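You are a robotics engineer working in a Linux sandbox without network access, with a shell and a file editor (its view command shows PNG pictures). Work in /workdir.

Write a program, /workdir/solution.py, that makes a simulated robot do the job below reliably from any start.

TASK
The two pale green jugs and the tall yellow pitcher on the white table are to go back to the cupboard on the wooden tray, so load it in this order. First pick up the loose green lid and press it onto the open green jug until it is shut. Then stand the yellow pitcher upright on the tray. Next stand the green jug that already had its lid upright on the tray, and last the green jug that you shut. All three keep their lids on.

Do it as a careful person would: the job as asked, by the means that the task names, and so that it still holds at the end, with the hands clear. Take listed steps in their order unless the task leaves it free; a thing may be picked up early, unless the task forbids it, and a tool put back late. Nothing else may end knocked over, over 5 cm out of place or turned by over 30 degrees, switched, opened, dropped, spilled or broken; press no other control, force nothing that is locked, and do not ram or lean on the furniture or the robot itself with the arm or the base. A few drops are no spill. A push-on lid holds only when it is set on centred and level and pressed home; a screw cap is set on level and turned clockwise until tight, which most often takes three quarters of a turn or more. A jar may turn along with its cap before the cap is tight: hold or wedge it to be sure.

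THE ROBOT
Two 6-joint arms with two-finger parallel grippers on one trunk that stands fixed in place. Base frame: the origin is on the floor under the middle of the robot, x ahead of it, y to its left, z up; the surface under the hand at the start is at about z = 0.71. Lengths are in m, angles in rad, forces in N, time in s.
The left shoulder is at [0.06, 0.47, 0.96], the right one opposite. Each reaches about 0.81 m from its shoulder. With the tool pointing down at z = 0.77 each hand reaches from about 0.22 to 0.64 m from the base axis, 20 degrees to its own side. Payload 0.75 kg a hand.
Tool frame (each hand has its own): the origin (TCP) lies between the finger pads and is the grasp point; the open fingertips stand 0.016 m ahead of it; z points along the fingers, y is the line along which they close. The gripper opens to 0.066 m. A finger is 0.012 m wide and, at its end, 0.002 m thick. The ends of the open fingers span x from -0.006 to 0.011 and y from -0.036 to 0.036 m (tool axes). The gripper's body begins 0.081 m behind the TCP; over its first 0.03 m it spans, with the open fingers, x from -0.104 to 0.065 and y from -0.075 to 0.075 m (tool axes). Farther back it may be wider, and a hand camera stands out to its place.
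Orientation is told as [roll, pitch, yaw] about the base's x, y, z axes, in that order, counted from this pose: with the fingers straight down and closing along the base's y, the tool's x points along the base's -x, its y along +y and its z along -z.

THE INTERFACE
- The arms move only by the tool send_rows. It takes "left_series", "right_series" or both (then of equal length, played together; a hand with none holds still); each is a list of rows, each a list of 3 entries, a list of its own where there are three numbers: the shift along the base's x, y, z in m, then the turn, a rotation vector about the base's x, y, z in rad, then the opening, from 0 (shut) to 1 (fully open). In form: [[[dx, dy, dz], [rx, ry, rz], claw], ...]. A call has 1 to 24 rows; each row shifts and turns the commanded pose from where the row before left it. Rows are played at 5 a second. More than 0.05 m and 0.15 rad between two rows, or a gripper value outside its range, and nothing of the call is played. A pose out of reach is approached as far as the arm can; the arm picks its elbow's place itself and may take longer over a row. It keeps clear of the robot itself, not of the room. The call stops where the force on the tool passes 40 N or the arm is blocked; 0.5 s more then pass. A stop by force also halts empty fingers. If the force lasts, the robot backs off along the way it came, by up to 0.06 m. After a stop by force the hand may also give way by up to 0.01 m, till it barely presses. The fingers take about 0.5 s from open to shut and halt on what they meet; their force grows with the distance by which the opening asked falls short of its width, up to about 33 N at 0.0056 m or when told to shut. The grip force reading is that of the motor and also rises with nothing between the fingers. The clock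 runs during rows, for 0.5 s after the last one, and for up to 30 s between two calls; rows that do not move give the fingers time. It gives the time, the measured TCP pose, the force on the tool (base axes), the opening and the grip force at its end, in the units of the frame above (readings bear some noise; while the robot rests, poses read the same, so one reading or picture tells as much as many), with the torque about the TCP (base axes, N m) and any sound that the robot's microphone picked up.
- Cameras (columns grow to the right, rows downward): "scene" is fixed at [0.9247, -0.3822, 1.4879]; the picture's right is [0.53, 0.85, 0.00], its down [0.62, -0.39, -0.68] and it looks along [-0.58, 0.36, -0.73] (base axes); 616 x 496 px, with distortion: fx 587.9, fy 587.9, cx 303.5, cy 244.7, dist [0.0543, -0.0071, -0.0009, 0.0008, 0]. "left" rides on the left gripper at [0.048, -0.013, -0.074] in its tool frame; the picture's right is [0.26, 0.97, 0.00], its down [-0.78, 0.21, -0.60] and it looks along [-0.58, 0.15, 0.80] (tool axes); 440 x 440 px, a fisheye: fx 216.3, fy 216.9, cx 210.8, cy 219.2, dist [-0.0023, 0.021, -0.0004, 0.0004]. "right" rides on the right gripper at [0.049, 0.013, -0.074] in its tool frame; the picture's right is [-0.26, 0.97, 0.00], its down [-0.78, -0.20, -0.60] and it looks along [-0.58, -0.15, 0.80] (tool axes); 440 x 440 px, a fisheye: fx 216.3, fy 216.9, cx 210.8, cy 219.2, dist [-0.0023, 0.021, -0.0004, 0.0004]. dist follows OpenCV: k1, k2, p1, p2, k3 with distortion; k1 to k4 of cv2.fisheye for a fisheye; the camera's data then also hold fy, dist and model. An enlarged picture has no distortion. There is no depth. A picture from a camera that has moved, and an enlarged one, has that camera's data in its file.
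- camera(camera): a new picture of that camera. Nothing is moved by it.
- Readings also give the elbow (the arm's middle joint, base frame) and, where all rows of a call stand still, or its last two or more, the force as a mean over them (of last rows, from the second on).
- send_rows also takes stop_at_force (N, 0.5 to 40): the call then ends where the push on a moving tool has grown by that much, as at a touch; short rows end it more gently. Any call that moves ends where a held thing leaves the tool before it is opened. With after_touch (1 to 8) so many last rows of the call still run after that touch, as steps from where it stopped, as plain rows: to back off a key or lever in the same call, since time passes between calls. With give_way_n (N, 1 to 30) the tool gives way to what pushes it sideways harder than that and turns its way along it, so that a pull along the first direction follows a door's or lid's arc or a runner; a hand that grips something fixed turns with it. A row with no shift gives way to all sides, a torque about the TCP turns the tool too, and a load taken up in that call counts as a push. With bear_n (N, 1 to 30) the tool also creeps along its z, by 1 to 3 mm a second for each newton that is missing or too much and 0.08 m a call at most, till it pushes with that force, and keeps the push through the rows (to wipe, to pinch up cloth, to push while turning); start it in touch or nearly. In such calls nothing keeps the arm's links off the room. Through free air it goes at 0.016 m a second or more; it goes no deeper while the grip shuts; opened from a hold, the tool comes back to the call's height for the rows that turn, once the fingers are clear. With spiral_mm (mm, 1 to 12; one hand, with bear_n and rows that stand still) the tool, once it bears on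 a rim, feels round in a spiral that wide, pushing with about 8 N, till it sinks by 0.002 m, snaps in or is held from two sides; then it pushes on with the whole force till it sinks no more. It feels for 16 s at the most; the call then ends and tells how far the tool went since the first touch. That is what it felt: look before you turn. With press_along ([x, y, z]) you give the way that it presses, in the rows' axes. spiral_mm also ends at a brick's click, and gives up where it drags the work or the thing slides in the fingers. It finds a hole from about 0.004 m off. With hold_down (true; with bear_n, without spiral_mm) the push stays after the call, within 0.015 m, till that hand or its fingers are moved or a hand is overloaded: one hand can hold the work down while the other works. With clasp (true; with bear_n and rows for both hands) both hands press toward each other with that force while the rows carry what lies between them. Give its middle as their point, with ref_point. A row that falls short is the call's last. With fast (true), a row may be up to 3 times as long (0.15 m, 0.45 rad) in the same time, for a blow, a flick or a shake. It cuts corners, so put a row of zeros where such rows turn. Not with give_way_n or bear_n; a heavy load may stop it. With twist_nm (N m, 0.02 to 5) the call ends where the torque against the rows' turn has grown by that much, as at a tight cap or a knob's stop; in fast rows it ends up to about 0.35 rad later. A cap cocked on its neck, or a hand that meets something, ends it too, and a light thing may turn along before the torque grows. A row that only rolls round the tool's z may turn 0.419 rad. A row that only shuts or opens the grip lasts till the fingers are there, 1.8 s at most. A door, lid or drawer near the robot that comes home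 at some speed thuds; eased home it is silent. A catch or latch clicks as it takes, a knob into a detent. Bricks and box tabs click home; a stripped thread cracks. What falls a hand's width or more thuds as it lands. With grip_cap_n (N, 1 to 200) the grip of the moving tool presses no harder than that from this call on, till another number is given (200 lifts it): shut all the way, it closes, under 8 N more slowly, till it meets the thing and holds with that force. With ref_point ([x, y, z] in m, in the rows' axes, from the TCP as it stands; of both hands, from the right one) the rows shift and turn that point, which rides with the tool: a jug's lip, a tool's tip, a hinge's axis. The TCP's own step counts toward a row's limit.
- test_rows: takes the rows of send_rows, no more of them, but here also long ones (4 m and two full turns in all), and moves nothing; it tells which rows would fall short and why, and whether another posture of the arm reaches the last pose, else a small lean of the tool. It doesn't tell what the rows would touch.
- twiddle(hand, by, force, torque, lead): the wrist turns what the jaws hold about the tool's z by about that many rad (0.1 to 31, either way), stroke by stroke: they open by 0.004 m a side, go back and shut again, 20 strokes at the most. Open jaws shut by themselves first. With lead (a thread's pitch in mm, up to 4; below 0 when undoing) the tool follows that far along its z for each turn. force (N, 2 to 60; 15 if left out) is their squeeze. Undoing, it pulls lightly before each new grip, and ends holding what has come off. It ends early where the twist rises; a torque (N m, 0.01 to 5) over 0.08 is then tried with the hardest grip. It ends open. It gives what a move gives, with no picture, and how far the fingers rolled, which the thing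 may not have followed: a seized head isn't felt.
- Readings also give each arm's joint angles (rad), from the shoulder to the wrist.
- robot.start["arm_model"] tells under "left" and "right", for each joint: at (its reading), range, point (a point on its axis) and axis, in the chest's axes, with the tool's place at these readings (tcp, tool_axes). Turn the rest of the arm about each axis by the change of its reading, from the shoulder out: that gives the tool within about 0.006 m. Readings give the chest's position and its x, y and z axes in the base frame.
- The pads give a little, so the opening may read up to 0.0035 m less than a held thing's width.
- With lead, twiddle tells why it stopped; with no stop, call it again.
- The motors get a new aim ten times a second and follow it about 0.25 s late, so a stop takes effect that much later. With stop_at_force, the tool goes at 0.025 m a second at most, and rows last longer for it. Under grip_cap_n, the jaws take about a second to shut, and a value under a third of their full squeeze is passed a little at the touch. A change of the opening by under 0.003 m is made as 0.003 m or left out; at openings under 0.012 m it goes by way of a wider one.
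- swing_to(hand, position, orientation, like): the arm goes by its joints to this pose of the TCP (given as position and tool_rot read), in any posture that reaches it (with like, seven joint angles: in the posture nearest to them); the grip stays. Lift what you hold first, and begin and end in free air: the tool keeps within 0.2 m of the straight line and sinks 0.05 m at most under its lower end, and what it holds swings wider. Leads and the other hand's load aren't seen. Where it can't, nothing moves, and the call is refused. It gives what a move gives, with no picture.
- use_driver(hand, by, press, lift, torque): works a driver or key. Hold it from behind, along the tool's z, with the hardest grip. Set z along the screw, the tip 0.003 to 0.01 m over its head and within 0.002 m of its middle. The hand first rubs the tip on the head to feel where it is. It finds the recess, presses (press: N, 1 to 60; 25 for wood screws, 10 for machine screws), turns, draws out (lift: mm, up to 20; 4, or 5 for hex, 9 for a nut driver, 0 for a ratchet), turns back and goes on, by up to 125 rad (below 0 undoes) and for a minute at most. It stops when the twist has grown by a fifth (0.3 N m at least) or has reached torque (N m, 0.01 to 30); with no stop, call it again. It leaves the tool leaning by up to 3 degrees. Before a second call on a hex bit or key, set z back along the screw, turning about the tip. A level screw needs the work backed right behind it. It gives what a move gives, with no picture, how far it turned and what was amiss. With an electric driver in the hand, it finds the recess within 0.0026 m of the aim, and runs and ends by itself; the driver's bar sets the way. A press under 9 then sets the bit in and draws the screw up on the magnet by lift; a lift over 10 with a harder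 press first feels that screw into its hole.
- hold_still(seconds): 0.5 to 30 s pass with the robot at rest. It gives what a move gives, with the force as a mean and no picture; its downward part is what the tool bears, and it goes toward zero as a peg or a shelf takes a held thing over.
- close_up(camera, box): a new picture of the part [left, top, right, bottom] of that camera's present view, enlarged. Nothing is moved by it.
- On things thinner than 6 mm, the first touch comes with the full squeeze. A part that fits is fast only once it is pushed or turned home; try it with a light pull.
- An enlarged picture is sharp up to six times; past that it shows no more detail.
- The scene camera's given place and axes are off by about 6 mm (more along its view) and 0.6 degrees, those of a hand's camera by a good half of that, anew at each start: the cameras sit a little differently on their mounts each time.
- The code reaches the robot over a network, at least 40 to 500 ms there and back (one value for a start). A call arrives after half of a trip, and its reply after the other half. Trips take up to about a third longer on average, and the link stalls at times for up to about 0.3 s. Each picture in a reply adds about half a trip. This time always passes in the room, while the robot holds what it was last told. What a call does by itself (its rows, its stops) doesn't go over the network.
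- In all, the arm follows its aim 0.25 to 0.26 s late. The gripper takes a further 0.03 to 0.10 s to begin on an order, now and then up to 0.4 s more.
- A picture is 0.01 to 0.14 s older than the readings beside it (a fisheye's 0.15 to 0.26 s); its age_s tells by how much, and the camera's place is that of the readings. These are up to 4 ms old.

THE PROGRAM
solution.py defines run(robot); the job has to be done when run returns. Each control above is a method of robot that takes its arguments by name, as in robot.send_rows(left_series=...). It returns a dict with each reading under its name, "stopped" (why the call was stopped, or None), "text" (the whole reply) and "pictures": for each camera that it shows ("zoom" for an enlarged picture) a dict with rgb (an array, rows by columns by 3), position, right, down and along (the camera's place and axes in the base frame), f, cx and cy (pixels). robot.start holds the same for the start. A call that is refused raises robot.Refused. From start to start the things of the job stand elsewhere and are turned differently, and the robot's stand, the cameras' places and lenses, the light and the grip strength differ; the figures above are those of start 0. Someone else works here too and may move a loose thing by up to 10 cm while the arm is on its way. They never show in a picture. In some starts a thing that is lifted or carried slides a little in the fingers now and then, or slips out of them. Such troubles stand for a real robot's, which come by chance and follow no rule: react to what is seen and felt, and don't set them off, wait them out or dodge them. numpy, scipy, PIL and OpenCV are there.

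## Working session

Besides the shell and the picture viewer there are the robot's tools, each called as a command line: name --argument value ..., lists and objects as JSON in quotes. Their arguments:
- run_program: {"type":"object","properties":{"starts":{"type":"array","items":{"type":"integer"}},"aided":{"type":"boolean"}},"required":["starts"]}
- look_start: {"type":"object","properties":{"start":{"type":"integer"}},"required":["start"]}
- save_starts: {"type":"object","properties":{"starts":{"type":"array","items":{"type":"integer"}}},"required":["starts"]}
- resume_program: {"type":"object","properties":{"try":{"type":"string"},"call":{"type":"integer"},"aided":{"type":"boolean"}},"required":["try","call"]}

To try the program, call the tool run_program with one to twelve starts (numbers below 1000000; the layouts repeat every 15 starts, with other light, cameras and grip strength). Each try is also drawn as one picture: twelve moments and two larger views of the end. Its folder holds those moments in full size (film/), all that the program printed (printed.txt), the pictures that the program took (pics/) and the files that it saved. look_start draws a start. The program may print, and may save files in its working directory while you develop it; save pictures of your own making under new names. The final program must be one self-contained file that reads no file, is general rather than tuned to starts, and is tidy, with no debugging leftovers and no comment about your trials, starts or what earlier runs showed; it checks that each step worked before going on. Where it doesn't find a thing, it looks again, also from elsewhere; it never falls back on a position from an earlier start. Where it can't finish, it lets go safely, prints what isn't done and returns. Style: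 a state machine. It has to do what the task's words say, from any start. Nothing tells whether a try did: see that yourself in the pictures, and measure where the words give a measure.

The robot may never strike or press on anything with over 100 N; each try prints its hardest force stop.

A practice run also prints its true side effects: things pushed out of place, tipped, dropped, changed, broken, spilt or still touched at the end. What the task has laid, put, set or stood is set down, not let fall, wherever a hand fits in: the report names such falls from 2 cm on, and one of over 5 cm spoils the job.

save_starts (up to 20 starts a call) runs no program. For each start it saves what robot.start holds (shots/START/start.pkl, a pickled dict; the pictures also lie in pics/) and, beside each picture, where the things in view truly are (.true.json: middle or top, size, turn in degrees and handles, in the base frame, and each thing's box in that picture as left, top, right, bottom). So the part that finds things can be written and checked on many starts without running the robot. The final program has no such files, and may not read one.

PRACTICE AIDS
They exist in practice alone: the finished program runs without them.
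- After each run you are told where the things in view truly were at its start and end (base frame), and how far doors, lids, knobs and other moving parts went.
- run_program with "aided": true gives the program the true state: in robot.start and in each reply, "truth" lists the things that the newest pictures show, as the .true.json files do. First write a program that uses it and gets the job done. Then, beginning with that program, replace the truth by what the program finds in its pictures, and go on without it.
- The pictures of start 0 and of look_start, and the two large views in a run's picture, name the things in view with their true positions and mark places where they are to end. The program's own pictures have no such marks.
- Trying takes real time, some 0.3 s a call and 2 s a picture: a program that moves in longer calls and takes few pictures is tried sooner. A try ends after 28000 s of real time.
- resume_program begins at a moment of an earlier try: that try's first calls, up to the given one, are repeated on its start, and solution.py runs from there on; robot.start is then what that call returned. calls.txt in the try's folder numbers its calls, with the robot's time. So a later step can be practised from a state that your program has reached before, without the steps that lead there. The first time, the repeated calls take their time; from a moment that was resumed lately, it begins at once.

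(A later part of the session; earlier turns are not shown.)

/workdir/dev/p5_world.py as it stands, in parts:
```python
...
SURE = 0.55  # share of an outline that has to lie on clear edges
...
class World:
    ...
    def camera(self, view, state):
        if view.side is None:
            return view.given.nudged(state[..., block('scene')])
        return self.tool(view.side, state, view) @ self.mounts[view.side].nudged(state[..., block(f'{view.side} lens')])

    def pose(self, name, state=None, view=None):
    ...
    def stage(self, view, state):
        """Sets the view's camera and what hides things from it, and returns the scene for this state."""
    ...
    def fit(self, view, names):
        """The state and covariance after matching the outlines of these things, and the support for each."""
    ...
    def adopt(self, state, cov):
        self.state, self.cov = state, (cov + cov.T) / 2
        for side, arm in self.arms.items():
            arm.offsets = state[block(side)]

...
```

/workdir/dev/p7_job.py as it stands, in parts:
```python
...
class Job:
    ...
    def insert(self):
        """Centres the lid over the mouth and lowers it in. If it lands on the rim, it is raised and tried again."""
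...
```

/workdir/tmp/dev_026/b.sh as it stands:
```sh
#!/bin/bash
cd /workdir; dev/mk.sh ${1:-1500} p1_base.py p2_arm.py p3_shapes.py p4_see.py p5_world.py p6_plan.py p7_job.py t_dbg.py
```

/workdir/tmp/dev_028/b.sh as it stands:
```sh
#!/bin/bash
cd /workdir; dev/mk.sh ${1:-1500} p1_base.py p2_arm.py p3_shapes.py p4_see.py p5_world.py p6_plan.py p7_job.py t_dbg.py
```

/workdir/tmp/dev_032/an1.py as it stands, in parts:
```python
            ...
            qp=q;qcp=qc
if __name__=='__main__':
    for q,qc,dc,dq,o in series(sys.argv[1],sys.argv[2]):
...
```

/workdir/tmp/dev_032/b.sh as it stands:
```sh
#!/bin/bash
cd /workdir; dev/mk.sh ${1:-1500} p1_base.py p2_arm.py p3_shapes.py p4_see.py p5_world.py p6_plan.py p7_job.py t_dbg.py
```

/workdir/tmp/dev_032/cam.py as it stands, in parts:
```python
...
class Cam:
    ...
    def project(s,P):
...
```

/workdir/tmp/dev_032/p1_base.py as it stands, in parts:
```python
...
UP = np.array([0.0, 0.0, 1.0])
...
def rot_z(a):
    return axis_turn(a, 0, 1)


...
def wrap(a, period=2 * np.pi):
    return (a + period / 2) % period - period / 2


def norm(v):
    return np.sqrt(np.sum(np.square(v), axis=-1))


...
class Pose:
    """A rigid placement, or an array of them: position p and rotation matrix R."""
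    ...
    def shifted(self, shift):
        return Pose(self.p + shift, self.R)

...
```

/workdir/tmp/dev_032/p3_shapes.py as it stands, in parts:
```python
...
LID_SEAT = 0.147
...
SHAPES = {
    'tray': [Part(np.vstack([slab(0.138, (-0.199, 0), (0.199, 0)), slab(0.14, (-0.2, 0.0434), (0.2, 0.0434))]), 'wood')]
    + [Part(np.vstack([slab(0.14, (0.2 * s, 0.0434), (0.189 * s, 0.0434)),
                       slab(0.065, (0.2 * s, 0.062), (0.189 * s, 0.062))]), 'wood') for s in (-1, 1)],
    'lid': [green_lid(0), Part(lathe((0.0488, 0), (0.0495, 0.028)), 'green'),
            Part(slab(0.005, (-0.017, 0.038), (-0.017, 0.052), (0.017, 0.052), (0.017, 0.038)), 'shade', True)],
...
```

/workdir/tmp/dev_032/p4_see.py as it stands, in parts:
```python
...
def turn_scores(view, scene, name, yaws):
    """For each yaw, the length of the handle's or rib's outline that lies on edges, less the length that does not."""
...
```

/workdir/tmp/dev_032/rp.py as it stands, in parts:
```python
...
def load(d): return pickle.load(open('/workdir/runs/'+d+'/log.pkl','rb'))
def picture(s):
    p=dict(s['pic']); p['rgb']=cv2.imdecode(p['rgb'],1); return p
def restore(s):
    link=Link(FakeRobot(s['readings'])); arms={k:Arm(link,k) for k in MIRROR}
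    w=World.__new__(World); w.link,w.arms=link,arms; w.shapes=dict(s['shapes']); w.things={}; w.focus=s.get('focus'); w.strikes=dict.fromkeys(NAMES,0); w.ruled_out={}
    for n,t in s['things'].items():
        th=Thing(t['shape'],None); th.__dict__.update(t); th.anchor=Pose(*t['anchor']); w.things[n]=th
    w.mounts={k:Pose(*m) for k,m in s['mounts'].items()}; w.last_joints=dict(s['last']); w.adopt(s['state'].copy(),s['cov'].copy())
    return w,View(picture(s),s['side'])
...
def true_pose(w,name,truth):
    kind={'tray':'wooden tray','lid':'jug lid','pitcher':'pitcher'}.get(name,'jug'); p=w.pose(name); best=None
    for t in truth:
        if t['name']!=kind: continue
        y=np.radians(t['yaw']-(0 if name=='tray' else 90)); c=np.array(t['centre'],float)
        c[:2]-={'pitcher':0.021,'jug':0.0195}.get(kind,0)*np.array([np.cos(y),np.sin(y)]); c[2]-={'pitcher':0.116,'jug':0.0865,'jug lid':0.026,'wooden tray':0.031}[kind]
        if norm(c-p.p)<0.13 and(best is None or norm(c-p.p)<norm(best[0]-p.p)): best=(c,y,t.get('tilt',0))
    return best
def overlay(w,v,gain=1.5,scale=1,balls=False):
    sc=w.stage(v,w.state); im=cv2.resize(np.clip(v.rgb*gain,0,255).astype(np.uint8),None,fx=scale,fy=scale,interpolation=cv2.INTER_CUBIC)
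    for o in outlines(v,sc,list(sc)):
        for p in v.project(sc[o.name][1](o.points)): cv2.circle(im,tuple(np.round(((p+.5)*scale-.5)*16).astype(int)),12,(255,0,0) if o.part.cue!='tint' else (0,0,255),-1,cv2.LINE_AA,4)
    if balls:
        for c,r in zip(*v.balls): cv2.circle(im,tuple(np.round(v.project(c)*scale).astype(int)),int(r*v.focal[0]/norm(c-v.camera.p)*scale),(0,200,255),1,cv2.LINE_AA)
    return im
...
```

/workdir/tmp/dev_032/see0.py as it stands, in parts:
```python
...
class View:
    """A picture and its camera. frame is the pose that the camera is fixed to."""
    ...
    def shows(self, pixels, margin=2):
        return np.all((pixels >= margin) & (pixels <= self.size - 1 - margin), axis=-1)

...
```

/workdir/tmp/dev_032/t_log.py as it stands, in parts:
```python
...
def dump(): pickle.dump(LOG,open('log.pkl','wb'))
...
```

View /workdir/runs/035_start193847/film.png

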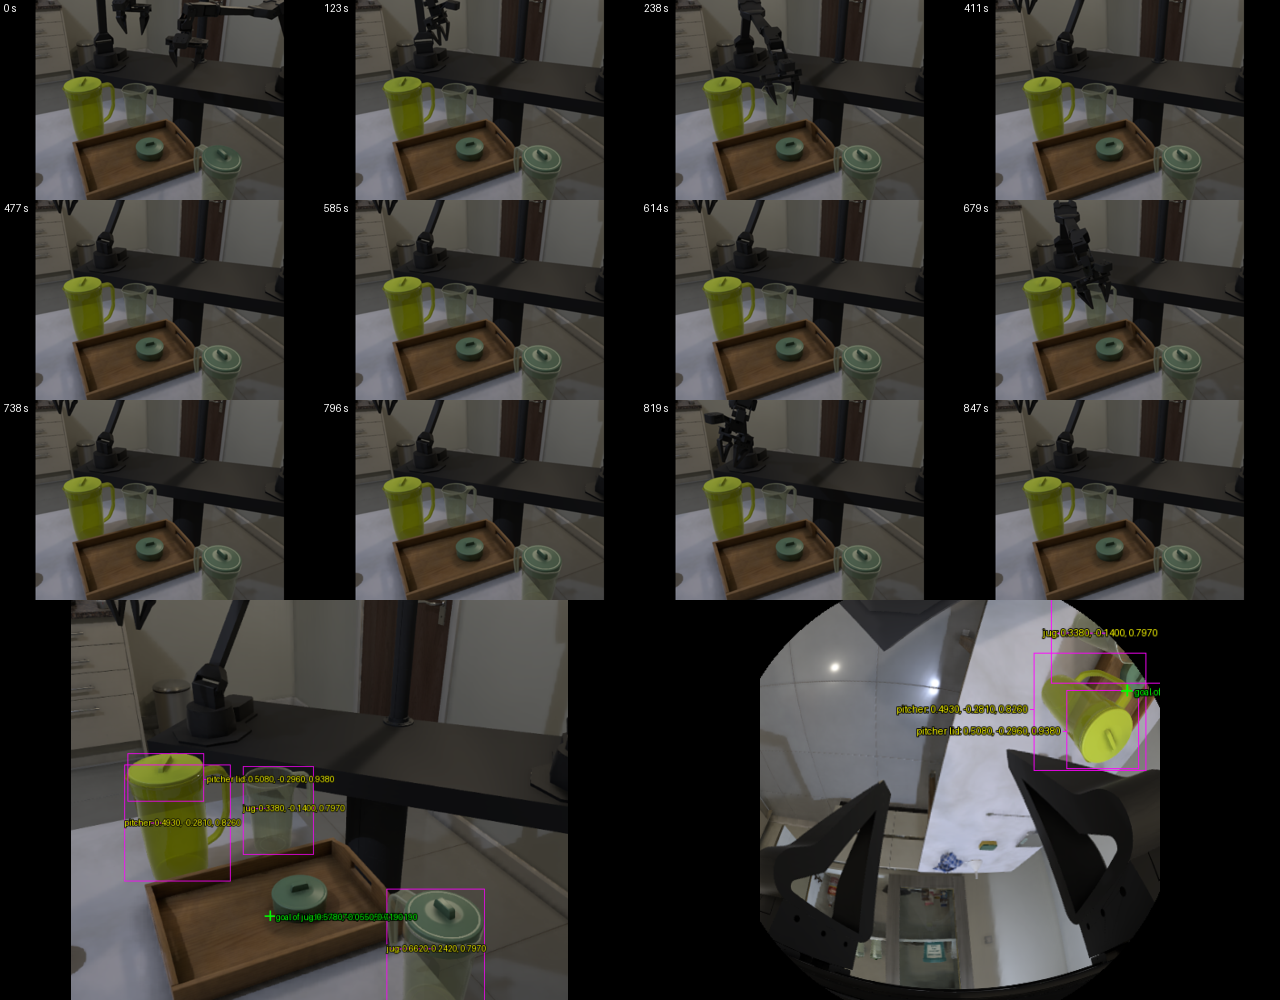

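```bash
cd /workdir; d=runs/035_start193847; ls $d/pics | head -70; ls $d/pics | wc -l; head -70 $d/calls.txt; cat dev/rp.py; cat $d/pics/$(ls $d/pics | grep json | sed -n 8p)
```

```text
000_left.json
000_left.png
000_right.json
000_right.png
000_scene.json
000_scene.png
009_scene.json
009_scene.png
010_zoom.json
010_zoom.png
011_zoom.json
011_zoom.png
013_zoom.json
013_zoom.png
014_zoom.json
014_zoom.png
015_zoom.json
015_zoom.png
016_zoom.json
016_zoom.png
021_scene.json
021_scene.png
022_right.json
022_right.png
023_zoom.json
023_zoom.png
030_scene.json
030_scene.png
031_left.json
031_left.png
032_zoom.json
032_zoom.png
039_scene.json
039_scene.png
040_right.json
040_right.png
041_zoom.json
041_zoom.png
047_scene.json
047_scene.png
048_left.json
048_left.png
051_scene.json
051_scene.png
052_zoom.json
052_zoom.png
056_scene.json
056_scene.png
057_right.json
057_right.png
061_scene.json
061_scene.png
062_zoom.json
062_zoom.png
065_scene.json
065_scene.png
066_right.json
066_right.png
069_scene.json
069_scene.png
070_zoom.json
070_zoom.png
072_scene.json
072_scene.png
073_right.json
073_right.png
075_scene.json
075_scene.png
076_zoom.json
076_zoom.png
380
1 4.8 s send_rows
2 9.1 s send_rows
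3 10.5 s swing_to
4 15.5 s send_rows
5 18.5 s send_rows
6 19.8 s swing_to
7 20.2 s camera
8 24.6 s close_up
9 25.5 s close_up
10 27.3 s close_up
11 28.6 s close_up
12 29.8 s close_up
13 30.8 s close_up
14 36.6 s send_rows
15 38.1 s send_rows
16 38.8 s camera
17 40.0 s camera
18 41.1 s close_up
19 47.1 s send_rows
20 48.5 s send_rows
21 53.4 s send_rows
22 55.6 s send_rows
23 56.1 s camera
24 57.2 s camera
25 58.3 s close_up
26 64.0 s send_rows
27 66.2 s send_rows
28 71.2 s send_rows
29 73.2 s send_rows
30 73.7 s camera
31 74.8 s camera
32 75.9 s close_up
33 81.8 s send_rows
34 83.7 s send_rows
35 88.7 s send_rows
36 89.2 s camera
37 90.3 s camera
38 96.0 s send_rows
39 96.5 s camera
40 98.1 s close_up
41 104.1 s send_rows
42 105.5 s send_rows
43 106.1 s camera
44 107.8 s camera
45 113.8 s send_rows
46 115.3 s send_rows
47 115.7 s camera
48 117.3 s close_up
49 122.6 s send_rows
50 123.1 s camera
51 124.7 s camera
52 130.4 s send_rows
53 130.9 s camera
54 132.5 s close_up
55 137.6 s send_rows
56 138.1 s camera
57 139.7 s camera
58 145.3 s send_rows
59 145.8 s camera
60 147.5 s close_up
61 152.7 s send_rows
62 153.2 s camera
63 154.8 s camera
64 160.5 s send_rows
65 160.9 s camera
66 162.6 s close_up
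67 167.2 s send_rows
68 167.7 s camera
69 169.3 s camera
70 174.1 s send_rows
# restores logged moments
from lab import *
use('p1_base.py','p2_arm.py','p3_shapes.py','p4_see.py','p5_world.py','p6_plan.py','p7_job.py')
class FakeRobot:
    def __init__(s,start): s.start=start
def load(d): return pickle.load(open('/workdir/runs/'+d+'/log.pkl','rb'))
def picture(s):
    p=dict(s['pic']); p['rgb']=cv2.imdecode(p['rgb'],1); return p
def restore(s):
    link=Link(FakeRobot(s['readings'])); arms={k:Arm(link,k) for k in MIRROR}
    w=World.__new__(World); w.link,w.arms=link,arms; w.shapes=dict(s['shapes']); w.things={}; w.focus=s.get('focus'); w.strikes=dict.fromkeys(NAMES,0); w.ruled_out={}
    for n,t in s['things'].items():
        th=Thing(t['shape'],None); th.__dict__.update(t); th.anchor=Pose(*t['anchor']); w.things[n]=th
    w.mounts={k:Pose(*m) for k,m in s['mounts'].items()}; w.last_joints=dict(s['last']); w.adopt(s['state'].copy(),s['cov'].copy())
    return w,View(picture(s),s['side'])
Pose.tilt=property(lambda s:np.arccos(np.clip(s.R[...,2,2],-1,1)))
def true_pose(w,name,truth):
    kind={'tray':'wooden tray','lid':'jug lid','pitcher':'pitcher'}.get(name,'jug'); p=w.pose(name); best=None
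    for t in truth:
        if t['name']!=kind: continue
        y=np.radians(t['yaw']-(0 if name=='tray' else 90)); c=np.array(t['centre'],float)
        c[:2]-={'pitcher':0.021,'jug':0.0195}.get(kind,0)*np.array([np.cos(y),np.sin(y)]); c[2]-={'pitcher':0.116,'jug':0.0865,'jug lid':0.026,'wooden tray':0.031}[kind]
        if norm(c-p.p)<0.13 and(best is None or norm(c-p.p)<norm(best[0]-p.p)): best=(c,y,t.get('tilt',0))
    return best
def overlay(w,v,gain=1.5,scale=1,balls=False):
    sc=w.stage(v,w.state); im=cv2.resize(np.clip(v.rgb*gain,0,255).astype(np.uint8),None,fx=scale,fy=scale,interpolation=cv2.INTER_CUBIC)
    for o in outlines(v,sc,list(sc)):
        for p in v.project(sc[o.name][1](o.points)): cv2.circle(im,tuple(np.round(((p+.5)*scale-.5)*16).astype(int)),12,(255,0,0) if o.part.cue!='tint' else (0,0,255),-1,cv2.LINE_AA,4)
    if balls:
        for c,r in zip(*v.balls): cv2.circle(im,tuple(np.round(v.project(c)*scale).astype(int)),int(r*v.focal[0]/norm(c-v.camera.p)*scale),(0,200,255),1,cv2.LINE_AA)
    return im
def line(w,seen,truth):
    o=[]
    for n in w.things:
        t=true_pose(w,n,truth); p=w.pose(n); s=('+' if n in seen else '-')+{'lidded jug':'J','open jug':'O','lid':'L','tray':'T','pitcher':'P'}[n]+('' if w.things[n].turn_known else '?')
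        if t is not None and (n in seen or w.things[n].carrier):
            d=(p.p-t[0])*1000; s+='(%.1f %.1f%s %.0f)'%(d[0],d[1],' z%.1f t%.1f/%.1f'%(d[2],np.degrees(p.tilt),t[2]) if w.things[n].carrier else '',np.degrees(wrap(p.yaw-t[1],np.pi if n in('lid','tray') else 2*np.pi)))
        o.append(s)
    return ' '.join(o)
{"position": [1.2625, 0.2931, 1.3722], "right": [-0.3503, 0.9367, 0.0], "down": [0.4388, 0.1641, -0.8835], "along": [-0.8275, -0.3095, -0.4684], "f": 1310.6, "cx": 13.4, "cy": -2.7, "age_s": 0.073}
```

```bash
cd /workdir; d=runs/035_start193847/pics; python3 - <<'E'
import cv2,numpy as np,glob
d='/workdir/runs/035_start193847/pics/'
fs=['009_scene','010_zoom','011_zoom','013_zoom','014_zoom','015_zoom','016_zoom','022_right','023_zoom','031_left','040_right','048_left']
ims=[]
for f in fs:
    im=cv2.imread(d+f+'.png'); im=np.clip(im*1.5,0,255).astype(np.uint8); s=400/im.shape[0]; im=cv2.resize(im,None,fx=s,fy=s); c=np.zeros((400,500,3),np.uint8); c[:,:min(500,im.shape[1])]=im[:,:500]; cv2.putText(c,f,(5,20),0,.7,(0,255,255),2); ims.append(c)
cv2.imwrite('/workdir/tmp/a.png',np.vstack([np.hstack(ims[i:i+4]) for i in (0,4,8)]))
E
dev/b.sh 900; cat dev/lab.py
```

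```text
built
import sys,pickle,glob,time
sys.path.insert(0,'/workdir/dev')
import data
from mont import mont
def use(*files):
    g=sys._getframe(1).f_globals
    for f in files: exec(compile(open('/workdir/dev/'+f).read(),f,'exec'),g)
    for k,v in g.items(): globals().setdefault(k,v)
    np.set_printoptions(suppress=True,linewidth=200,precision=4)
def truth_poses(things):
    return {k:Pose.upright(v[0],v[1],0.719 if k=='lid' else 0.71,v[2]) for k,v in data.poses(things).items()}
def read_pose(o,h): return Pose(o[h+'_position'],Rotation.from_euler('xyz',o[h+'_tool_rot']).as_matrix()@DOWN)
def draw(view,shapes,poses,scale=1,gain=1.5,match=False):
    im=cv2.resize(np.clip(view.rgb*gain,0,255).astype(np.uint8),None,fx=scale,fy=scale,interpolation=cv2.INTER_CUBIC)
    for o in outlines(view,shapes,poses):
        for p in view.project(poses[o.name](o.points)):
            cv2.circle(im,tuple(np.round(((p+.5)*scale-.5)*16).astype(int)),12,(255,0,0) if o.cue!='tint' else (0,0,255),-1,cv2.LINE_AA,4)
    return im
```

View /workdir/tmp/a.png

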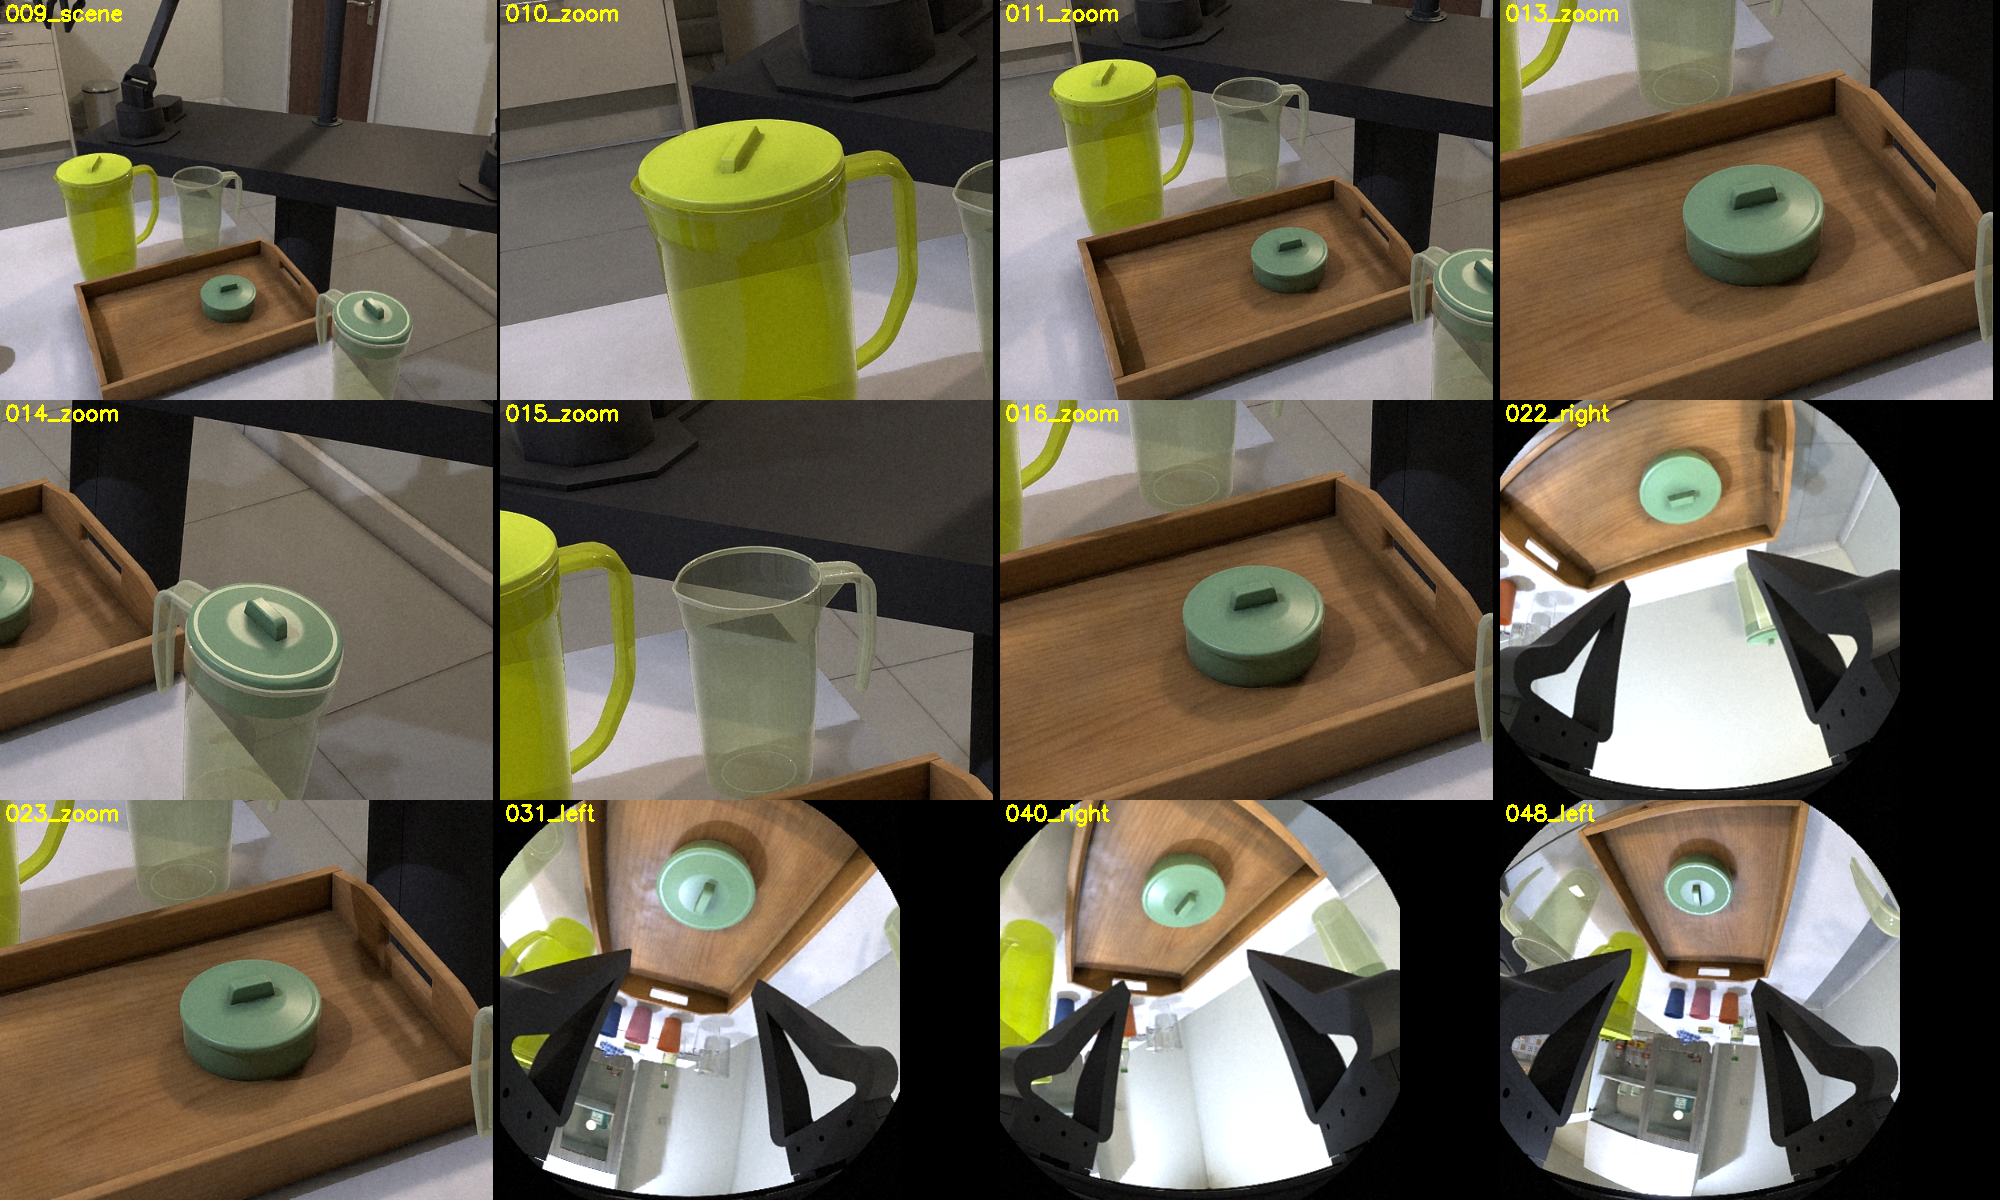

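```bash
cd /workdir; dev/b.sh 200; ls runs | wc -l; ls runs/*/log.pkl | wc -l; cat dev/ty.py dev/ty2.py; du -sh runs
```

```text
built
180
121
# margins of right and wrong winners in the search for a handle's direction
import sys; sys.path.insert(0,'/workdir/dev')
from rp import *
part=int(sys.argv[1]); out=[]; yaws=np.linspace(0,2*np.pi,90,endpoint=False)
for d in sorted(glob.glob('/workdir/runs/01[89]_start*'))[part::2]:
    S,T=load(d.split('/')[-1])
    for k,s in enumerate(S[:-1]):
        if s['step'] not in('survey','study','reach','take','release') or (k%4 and not s['side']): continue
        w,v=restore(s); st,cv_,votes=w.fit(v,[*w.things,'fingers']); w.adopt(st,cv_)
        for n in VESSELS:
            if n not in w.things or w.things[n].carrier or n not in votes or votes[n][0]<SURE or votes[n][1]<0.3: continue
            t=true_pose(w,n,s['truth'])
            if t is None: continue
            sc=w.stage(v,w.state); sc[n]=SHAPES[w.things[n].shape],sc[n][1]
            V=turn_scores(v,sc,n,yaws); b=np.argmax(V); riv=V[np.abs(wrap(yaws-yaws[b]))>0.5].max()
            out.append((d.split('/')[-1],k,n,w.things[n].shape,s['side'],s['step'],round(V[b]-max(riv,0),3),round(np.degrees(wrap(yaws[b]-t[1])))))
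    pickle.dump(out,open('/workdir/tmp/ty%d.pkl'%part,'wb'))
import pickle,numpy as np
O=pickle.load(open('/workdir/tmp/ty0.pkl','rb'))+pickle.load(open('/workdir/tmp/ty1.pkl','rb'))
for sh in('open jug','shut jug','pitcher'):
  for hand in(False,True):
    o=[x for x in O if x[3]==sh and bool(x[4])==hand]
    g=[x[6] for x in o if abs(x[7])<12]; b=[x[6] for x in o if abs(x[7])>=12]
    print(sh,hand,len(g),np.round(np.percentile(g,[5,25,50,90]),3) if g else '',len(b),np.round(sorted(b)[-5:],3))
for x in sorted([x for x in O if abs(x[7])>=12],key=lambda x:-x[6])[:6]: print(x)
12G	runs
```

run_program --starts '[193847]' --aided true

```text
start 193847: the program ran to its end; ended at 259 s after 105 calls; force stops 0; side effects: none; picture: runs/036_start193847/film.png
truly, at the start (base frame, m): jug middle [0.338, -0.14, 0.797], turned -135.0 degrees; pitcher middle [0.493, -0.281, 0.826], turned -135.0 degrees; tray top [0.578, -0.055, 0.719], turned -45.0 degrees; jug middle [0.662, 0.242, 0.797], turned -34.0 degrees; pitcher lid middle [0.508, -0.296, 0.938], turned -135.0 degrees; jug lid middle [0.536, -0.013, 0.745], turned -135.0 degrees; wooden tray middle [0.578, -0.055, 0.741], turned -45.0 degrees; jug lid middle [0.672, 0.258, 0.882], turned -34.0 degrees
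truly, at the end (base frame, m): jug middle [0.338, -0.14, 0.797], turned -135.0 degrees; pitcher middle [0.493, -0.281, 0.826], turned -135.0 degrees; tray top [0.578, -0.055, 0.719], turned -45.0 degrees; jug middle [0.662, 0.242, 0.797], turned -34.0 degrees; pitcher lid middle [0.508, -0.296, 0.938], turned -135.0 degrees
Traceback (most recent call last):
```

```bash
cd /workdir; export OMP_NUM_THREADS=1; head -30 runs/036_start193847/log.txt; cat > dev/rb.py <<'E'
import sys; sys.path.insert(0,'/workdir/dev')
from rp import *
S,T=load(sys.argv[1]); yaws=np.linspace(0,np.pi,36,endpoint=False); ims=[]
for k,s in enumerate(S[:int(sys.argv[2])]):
    w,v=restore(s); w.set_down=set()
    if 'lid' not in w.things: continue
    st,cv_,votes=w.fit(v,[*w.things,'fingers']); w.adopt(st,cv_)
    if 'lid' not in votes or votes['lid'][0]<SURE: continue
    t=true_pose(w,'lid',s['truth']); sc=w.stage(v,w.state); sc['lid']=SHAPES['lid'],sc['lid'][1]
    pm=v.focal[0]/norm(sc['lid'][1].p-v.camera.p)
    V=turn_scores(v,sc,'lid',yaws); b=np.argmax(V); riv=V[np.abs(wrap(yaws-yaws[b],np.pi))>0.5].max()
    print(k,s['side'],round(pm),'best %.0f'%np.degrees(wrap(yaws[b]-t[1],np.pi)),'V %.3f riv %.3f'%(V[b],riv))
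    if pm>900 and len(ims)<6: print(np.round(np.roll(V,-int(round(t[1]%np.pi/np.pi*36))+18)*1000))
E
python3 dev/rb.py 036_start193847 16
```

```text
START None call 0 t 0 
SURVEY None call 6 t 20 
  o000 scene 3.1s +P(-5.7 -4.5 -2) +T +L? +J?(4.7 -0.4 124) +O(-4.1 -1.9 -1)
  o001 scene 0.3s +P(-5.6 -3.3 -2) -T -L? -J? -O
  o002 scene 0.9s +P(-4.8 -2.9 -1) +T +L? +J(5.8 -1.0 -1) +O(-4.5 -1.9 -1)
  o003 scene 0.6s -P +T +L? -J -O
  o004 scene 0.5s -P +T +L? +J(5.7 -0.5 -1) -O
  o005 scene 0.4s +P(-3.1 -1.4 -0) -T -L? -J +O(-2.6 -1.0 -1)
  o006 scene 0.6s -P +T +L? -J -O
  o007 scene 0.5s +P(-2.7 -1.1 -0) +T(0.7 -0.5 -0) +L?(1.5 0.2 45) +J(5.3 -0.8 -1) +O(-2.5 -0.6 -1)
  o008 right 0.4s -P +T(3.3 1.4 -1) +L?(3.9 1.9 45) +J(7.4 1.0 -1) -O
  o009 scene 0.5s -P +T(3.1 1.1 -0) +L?(4.0 2.0 45) -J -O
  o010 scene 0.5s +P(-0.1 1.0 -0) +T(3.3 1.2 -0) +L?(4.0 2.1 45) +J(7.2 0.8 -1) +O(-0.1 1.2 -1)
  o011 left 0.4s -P +T(5.2 -1.3 -1) +L?(5.7 -0.6 46) -J -O
  o012 scene 0.6s -P +T(5.3 -1.7 -0) +L?(5.9 -0.7 46) -J -O
  o013 scene 0.4s +P(2.5 -1.6 -0) +T(5.5 -1.5 -0) +L?(5.9 -0.6 46) +J(8.5 -1.9 -1) +O(2.7 -1.9 -1)
  o014 right 0.4s -P +T(6.3 -2.3 -0) +L?(6.3 -2.2 46) -J -O
  o015 scene 0.6s -P +T(6.3 -2.7 -0) +L?(6.3 -2.1 46) -J -O
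  o016 scene 0.5s +P(4.5 -2.7 0) +T(6.4 -2.6 -0) +L?(6.4 -2.0 46) +J(7.7 -2.6 -1) +O(3.8 -3.9 -0)
  o017 left 0.5s +P(4.3 -2.4 0) +T(5.9 -2.2 -0) +L?(6.0 -1.9 46) -J +O(4.1 -3.4 -0)
  o018 scene 0.8s +P(4.4 -2.5 0) +T +J(7.1 -2.6 -1) +O(3.9 -3.7 -0)
  o019 scene 0.8s +P(4.4 -2.1 1) +T +J(7.5 -2.7 -1) +O(3.8 -3.7 -1)
  o020 scene 0.8s +P(4.4 -2.2 1) +T(6.1 -2.0 -0) +J(7.4 -2.7 -1) +O(3.7 -3.9 -0)
  o021 right 0.8s -P +T(6.4 -1.8 -0) +J(7.6 -2.4 -1) -O
  o022 scene 0.8s +P(4.8 -2.0 1) +T +J(7.5 -2.5 -2) +O(3.8 -3.6 -0)
  o023 scene 0.5s +P(4.9 -1.5 1) -T -J +O(3.9 -3.4 -1)
  o024 scene 0.8s +P(4.9 -1.6 1) +T +J(7.5 -2.6 -2) +O(3.8 -3.4 -0)
  o025 right 0.9s +P(4.4 -1.7 0) +T -J +O(3.4 -3.5 -0)
  o026 scene 0.8s +P(4.3 -1.8 1) +T +J(6.8 -3.2 -2) +O(3.3 -3.6 -0)
  o027 scene 0.5s +P(4.3 -1.7 1) -T -J +O(3.4 -3.6 -0)Traceback (most recent call last):
  File "/workdir/dev/rb.py", line 12, in <module>
    print(k,s['side'],round(pm),'best %.0f'%np.degrees(wrap(yaws[b]-t[1],np.pi)),'V %.3f riv %.3f'%(V[b],riv))
                                                                    ~^^^
TypeError: 'NoneType' object is not subscriptable
```

```bash
cd /workdir; export OMP_NUM_THREADS=1; sed -i "s/t=true_pose(w,'lid',s\['truth'\]);/t=(0,np.radians(135));/" dev/rb.py; python3 dev/rb.py 036_start193847 18; python3 - <<'E'
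import sys; sys.path.insert(0,'/workdir/dev')
from rp import *
S,T=load('036_start193847'); ims=[]
for k in (3,6,8,11,14,17):
    s=S[k]; w,v=restore(s); st,cv_,votes=w.fit(v,[*w.things,'fingers']); w.adopt(st,cv_)
    p=w.pose('lid'); w.things['lid'].anchor=Pose(w.things['lid'].anchor.p,rot_z(np.radians(135)-p.yaw)@w.things['lid'].anchor.R); w.things['lid'].turn_known=True
    sc=6 if s['side'] else 4; im=overlay(w,v,1.6 if not s['side'] else 1,sc); c=(v.project(p.p+[0,0,.04])*sc).astype(int); ims.append(np.pad(im,((300,300),(300,300),(0,0)))[c[1]+100:c[1]+500,c[0]+50:c[0]+550])
cv2.imwrite('/workdir/tmp/a.png',np.vstack([np.hstack(ims[:3]),np.hstack(ims[3:])])[...,::-1])
E
```

```text
2 None 883 best -25 V 0.030 riv 0.028
3 None 1626 best -5 V 0.023 riv 0.022
[ -1.   3.   4.   7.  12.  13.  17.  17.  19.  20.  22.  22.  22.  20.  21.  22.  22.  23.  22.  21.  21.  19.  17.  18.  19.  15.  13.  11.   7.   1.  -4.  -8. -13. -14. -11.  -5.]
4 None 1278 best 45 V 0.000 riv 0.000
[0. 0. 0. 0. 0. 0. 0. 0. 0. 0. 0. 0. 0. 0. 0. 0. 0. 0. 0. 0. 0. 0. 0. 0. 0. 0. 0. 0. 0. 0. 0. 0. 0. 0. 0. 0.]
6 None 1620 best 0 V 0.023 riv 0.023
[ -1.   2.   6.   8.  13.  15.  16.  17.  19.  20.  22.  23.  22.  20.  20.  21.  22.  23.  23.  22.  21.  19.  18.  19.  20.  17.  14.  12.   8.   2.  -5.  -8. -14. -15. -11.  -6.]
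7 None 638 best -15 V 0.033 riv 0.033
8 right 754 best 5 V 0.025 riv 0.020
9 None 1627 best 30 V 0.024 riv 0.023
[ -1.   2.   5.   8.  12.  14.  17.  17.  18.  21.  23.  23.  23.  22.  21.  22.  23.  23.  23.  23.  22.  21.  19.  22.  24.  19.  15.  14.   8.   1.  -4.  -7. -11. -13.  -9.  -5.]
10 None 638 best 15 V 0.033 riv 0.033
11 left 885 best -10 V 0.027 riv 0.009
12 None 1627 best -10 V 0.024 riv 0.024
[ -3.   1.   3.   8.  12.  15.  17.  17.  19.  21.  24.  24.  23.  22.  22.  24.  24.  24.  24.  23.  22.  20.  18.  20.  22.  18.  15.  12.   7.   1.  -3.  -8. -11. -10.  -9.  -5.]
13 None 638 best -10 V 0.035 riv 0.034
14 right 772 best -25 V 0.025 riv 0.021
15 None 1620 best -30 V 0.022 riv 0.021
[ -4.   0.   3.   6.  11.  13.  15.  16.  18.  19.  21.  22.  22.  21.  20.  20.  21.  21.  21.  21.  19.  18.  17.  18.  21.  18.  14.  13.   7.   0.  -4.  -9. -13. -15. -11.  -6.]
16 None 638 best -15 V 0.035 riv 0.034
17 left 641 best 5 V 0.031 riv 0.023
```

View /workdir/tmp/a.png

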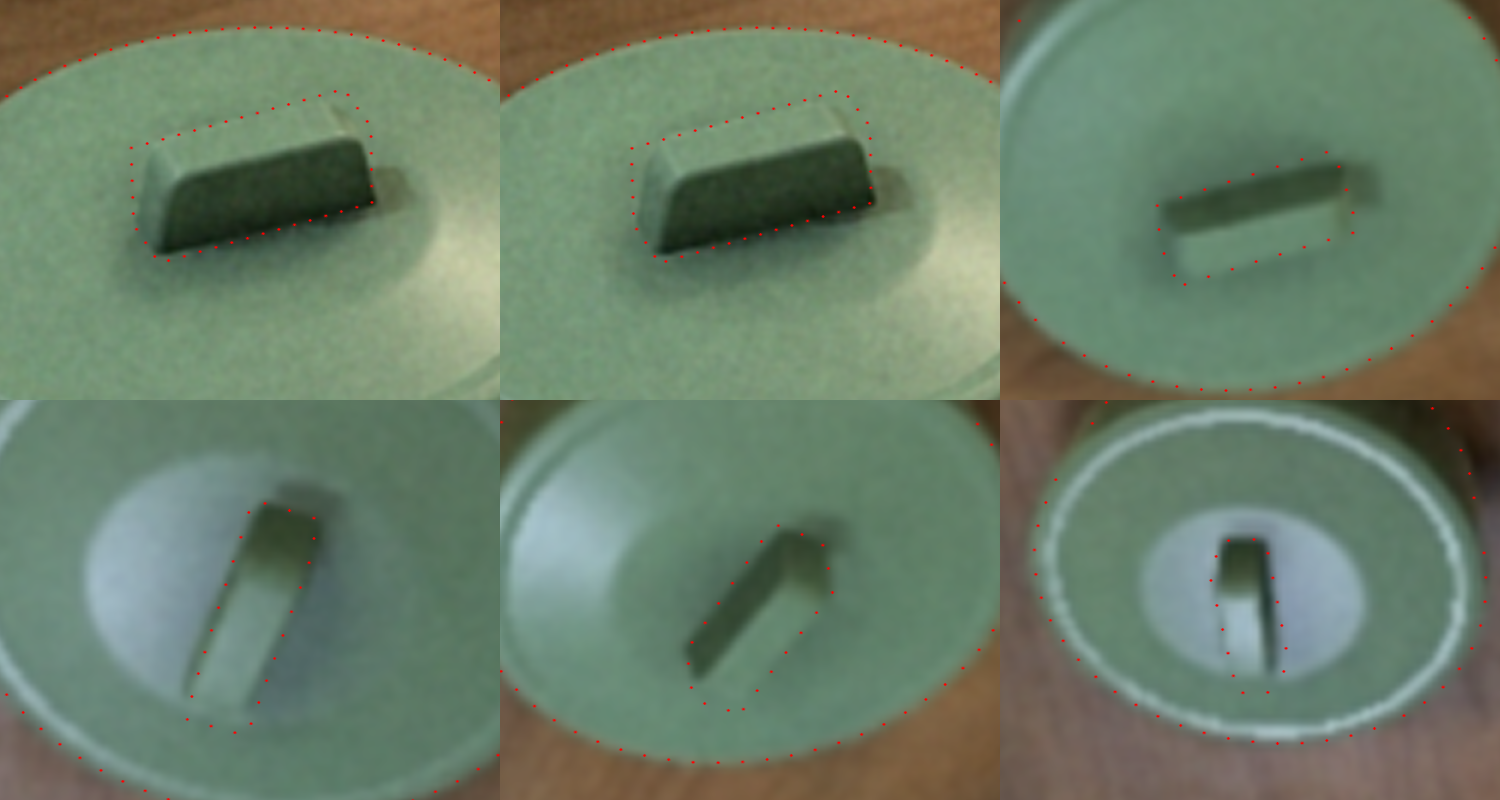

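```bash
cd /workdir; export OMP_NUM_THREADS=1; nproc; free -g | head -2; cat > dev/rb2.py <<'E'
# collects views of ribs
import sys; sys.path.insert(0,'/workdir/dev')
from rp import *
part,parts=int(sys.argv[1]),int(sys.argv[2]); out=[]
for d in sorted(glob.glob('/workdir/runs/*/log.pkl'))[part::parts]:
    d=d.split('/')[-2]
    try: S,T=load(d)
    except Exception as e: continue
    for k,s in enumerate(S[:34]):
        if s['step'] not in('survey','study','reach','take'): break
        try:
            w,v=restore(s); w.set_down=set()
            if 'lid' not in w.things or 'tray' not in w.things: continue
            st,cv_,votes=w.fit(v,[*w.things,'fingers']); w.adopt(st,cv_)
        except Exception as e: print(d,repr(e)[:80]); break
        sc=w.stage(v,w.state)
        for n in('lid','lidded jug'):
            if n not in votes or votes[n][0]<SURE or votes[n][1]<0.3 or (n!='lid' and not w.things[n].turn_known): continue
            p=w.pose(n); yaw=float(w.pose('tray').yaw if n=='lid' else p.yaw)
            if n=='lid':
                t=true_pose(w,n,s['truth'])
                if t: yaw=t[1]
            else: p=p.shifted(LID_SEAT*UP)
            if not v.shows(v.project(p.p+[0,0,.045]),10): continue
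            out.append(dict(d=d,k=k,n=n,step=s['step'],side=s['side'],pic=s['pic'],cam=(v.camera.p.copy(),v.camera.R.copy()),balls=v.balls,screens=v.screens,p=np.array(p.p),yaw=yaw,
              others={m:(w.things[m].shape,np.array(e[1].p),np.array(e[1].R)) for m,e in sc.items() if m not in(n,'fingers')}))
pickle.dump(out,open('/workdir/tmp/rb%d.pkl'%part,'wb')); print(len(out))
E
N=$(nproc); N=$((N>4?4:N)); for i in $(seq 0 $((N-1))); do python3 dev/rb2.py $i $N > tmp/rb$i.txt 2>&1 & done; wait; tail -n 4 tmp/rb?.txt
```

```text
1
               total        used        free      shared  buff/cache   available
Mem:               3           0           3           0           0           3
1853
```

```bash
cd /workdir; export OMP_NUM_THREADS=1; ls -la tmp/rb0.pkl; cat > dev/rb3.py <<'E'
import sys; sys.path.insert(0,'/workdir/dev')
from rp import *
D=pickle.load(open('/workdir/tmp/rb0.pkl','rb')); yaws=np.linspace(0,np.pi,36,endpoint=False)
def setup(e):
    v=View(picture(e),e['side']); v.camera=Pose(*e['cam']); v.balls,v.screens=e['balls'],e['screens']
    sc={m:(SHAPES[s],Pose(p,R)) for m,(s,p,R) in e['others'].items() if m!='lid'}; sc['lid']=SHAPES['lid'],Pose(e['p'])
    return v,sc
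def evaluate(f,step=1):
    R=[]
    for e in D[::step]:
        v,sc=setup(e); pm=v.focal[0]/norm(e['p']-v.camera.p); V=f(v,sc)
        if V is None: continue
        b=np.argmax(V); riv=V[np.abs(wrap(yaws-yaws[b],np.pi))>0.5].max()
        R.append((e['d'],e['k'],e['n'],e['side'],e['step'],pm,V[b]-max(riv,0),np.degrees(wrap(yaws[b]-e['yaw'],np.pi)),V[b]))
    return R
def report(R):
    for nm,sel in (('scene<900',lambda r:not r[3] and r[5]<900),('zoom',lambda r:not r[3] and r[5]>=900),('hand<600',lambda r:r[3] and r[5]<600),('hand<900',lambda r:r[3] and 600<=r[5]<900),('hand',lambda r:r[3] and r[5]>=900)):
        o=[r for r in R if sel(r)]; g=[r for r in o if abs(r[7])<12]; b=[r[6] for r in o if abs(r[7])>=12]
        if g: print('%-10s'%nm,len(g),np.round(np.percentile([r[6] for r in g],[1,5,25,50,90]),3),'rms %.1f'%np.sqrt(np.mean([r[7]**2 for r in g])),'| wrong',len(b),np.round(sorted(b)[-6:],3))
if __name__=='__main__':
    t=time.time(); R=evaluate(lambda v,sc:turn_scores(v,sc,'lid',yaws),2); report(R); print(time.time()-t)
E
python3 dev/rb3.py
```

```text
-rw-r--r-- 1 agent agent 518835172 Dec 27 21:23 tmp/rb0.pkl
scene<900  157 [0.    0.001 0.002 0.006 0.012] rms 5.9 | wrong 171 [0.009 0.009 0.009 0.009 0.009 0.009]
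zoom       274 [0.001 0.003 0.008 0.014 0.02 ] rms 5.0 | wrong 18 [0.008 0.008 0.008 0.008 0.009 0.011]
hand<600   34 [0.    0.    0.002 0.005 0.013] rms 5.9 | wrong 75 [0.01  0.01  0.012 0.012 0.012 0.015]
hand<900   87 [0.004 0.006 0.009 0.012 0.016] rms 5.3 | wrong 10 [0.011 0.011 0.011 0.011 0.013 0.013]
hand       101 [0.01  0.013 0.016 0.018 0.022] rms 4.7 | wrong 0 []
196.51153421401978
```

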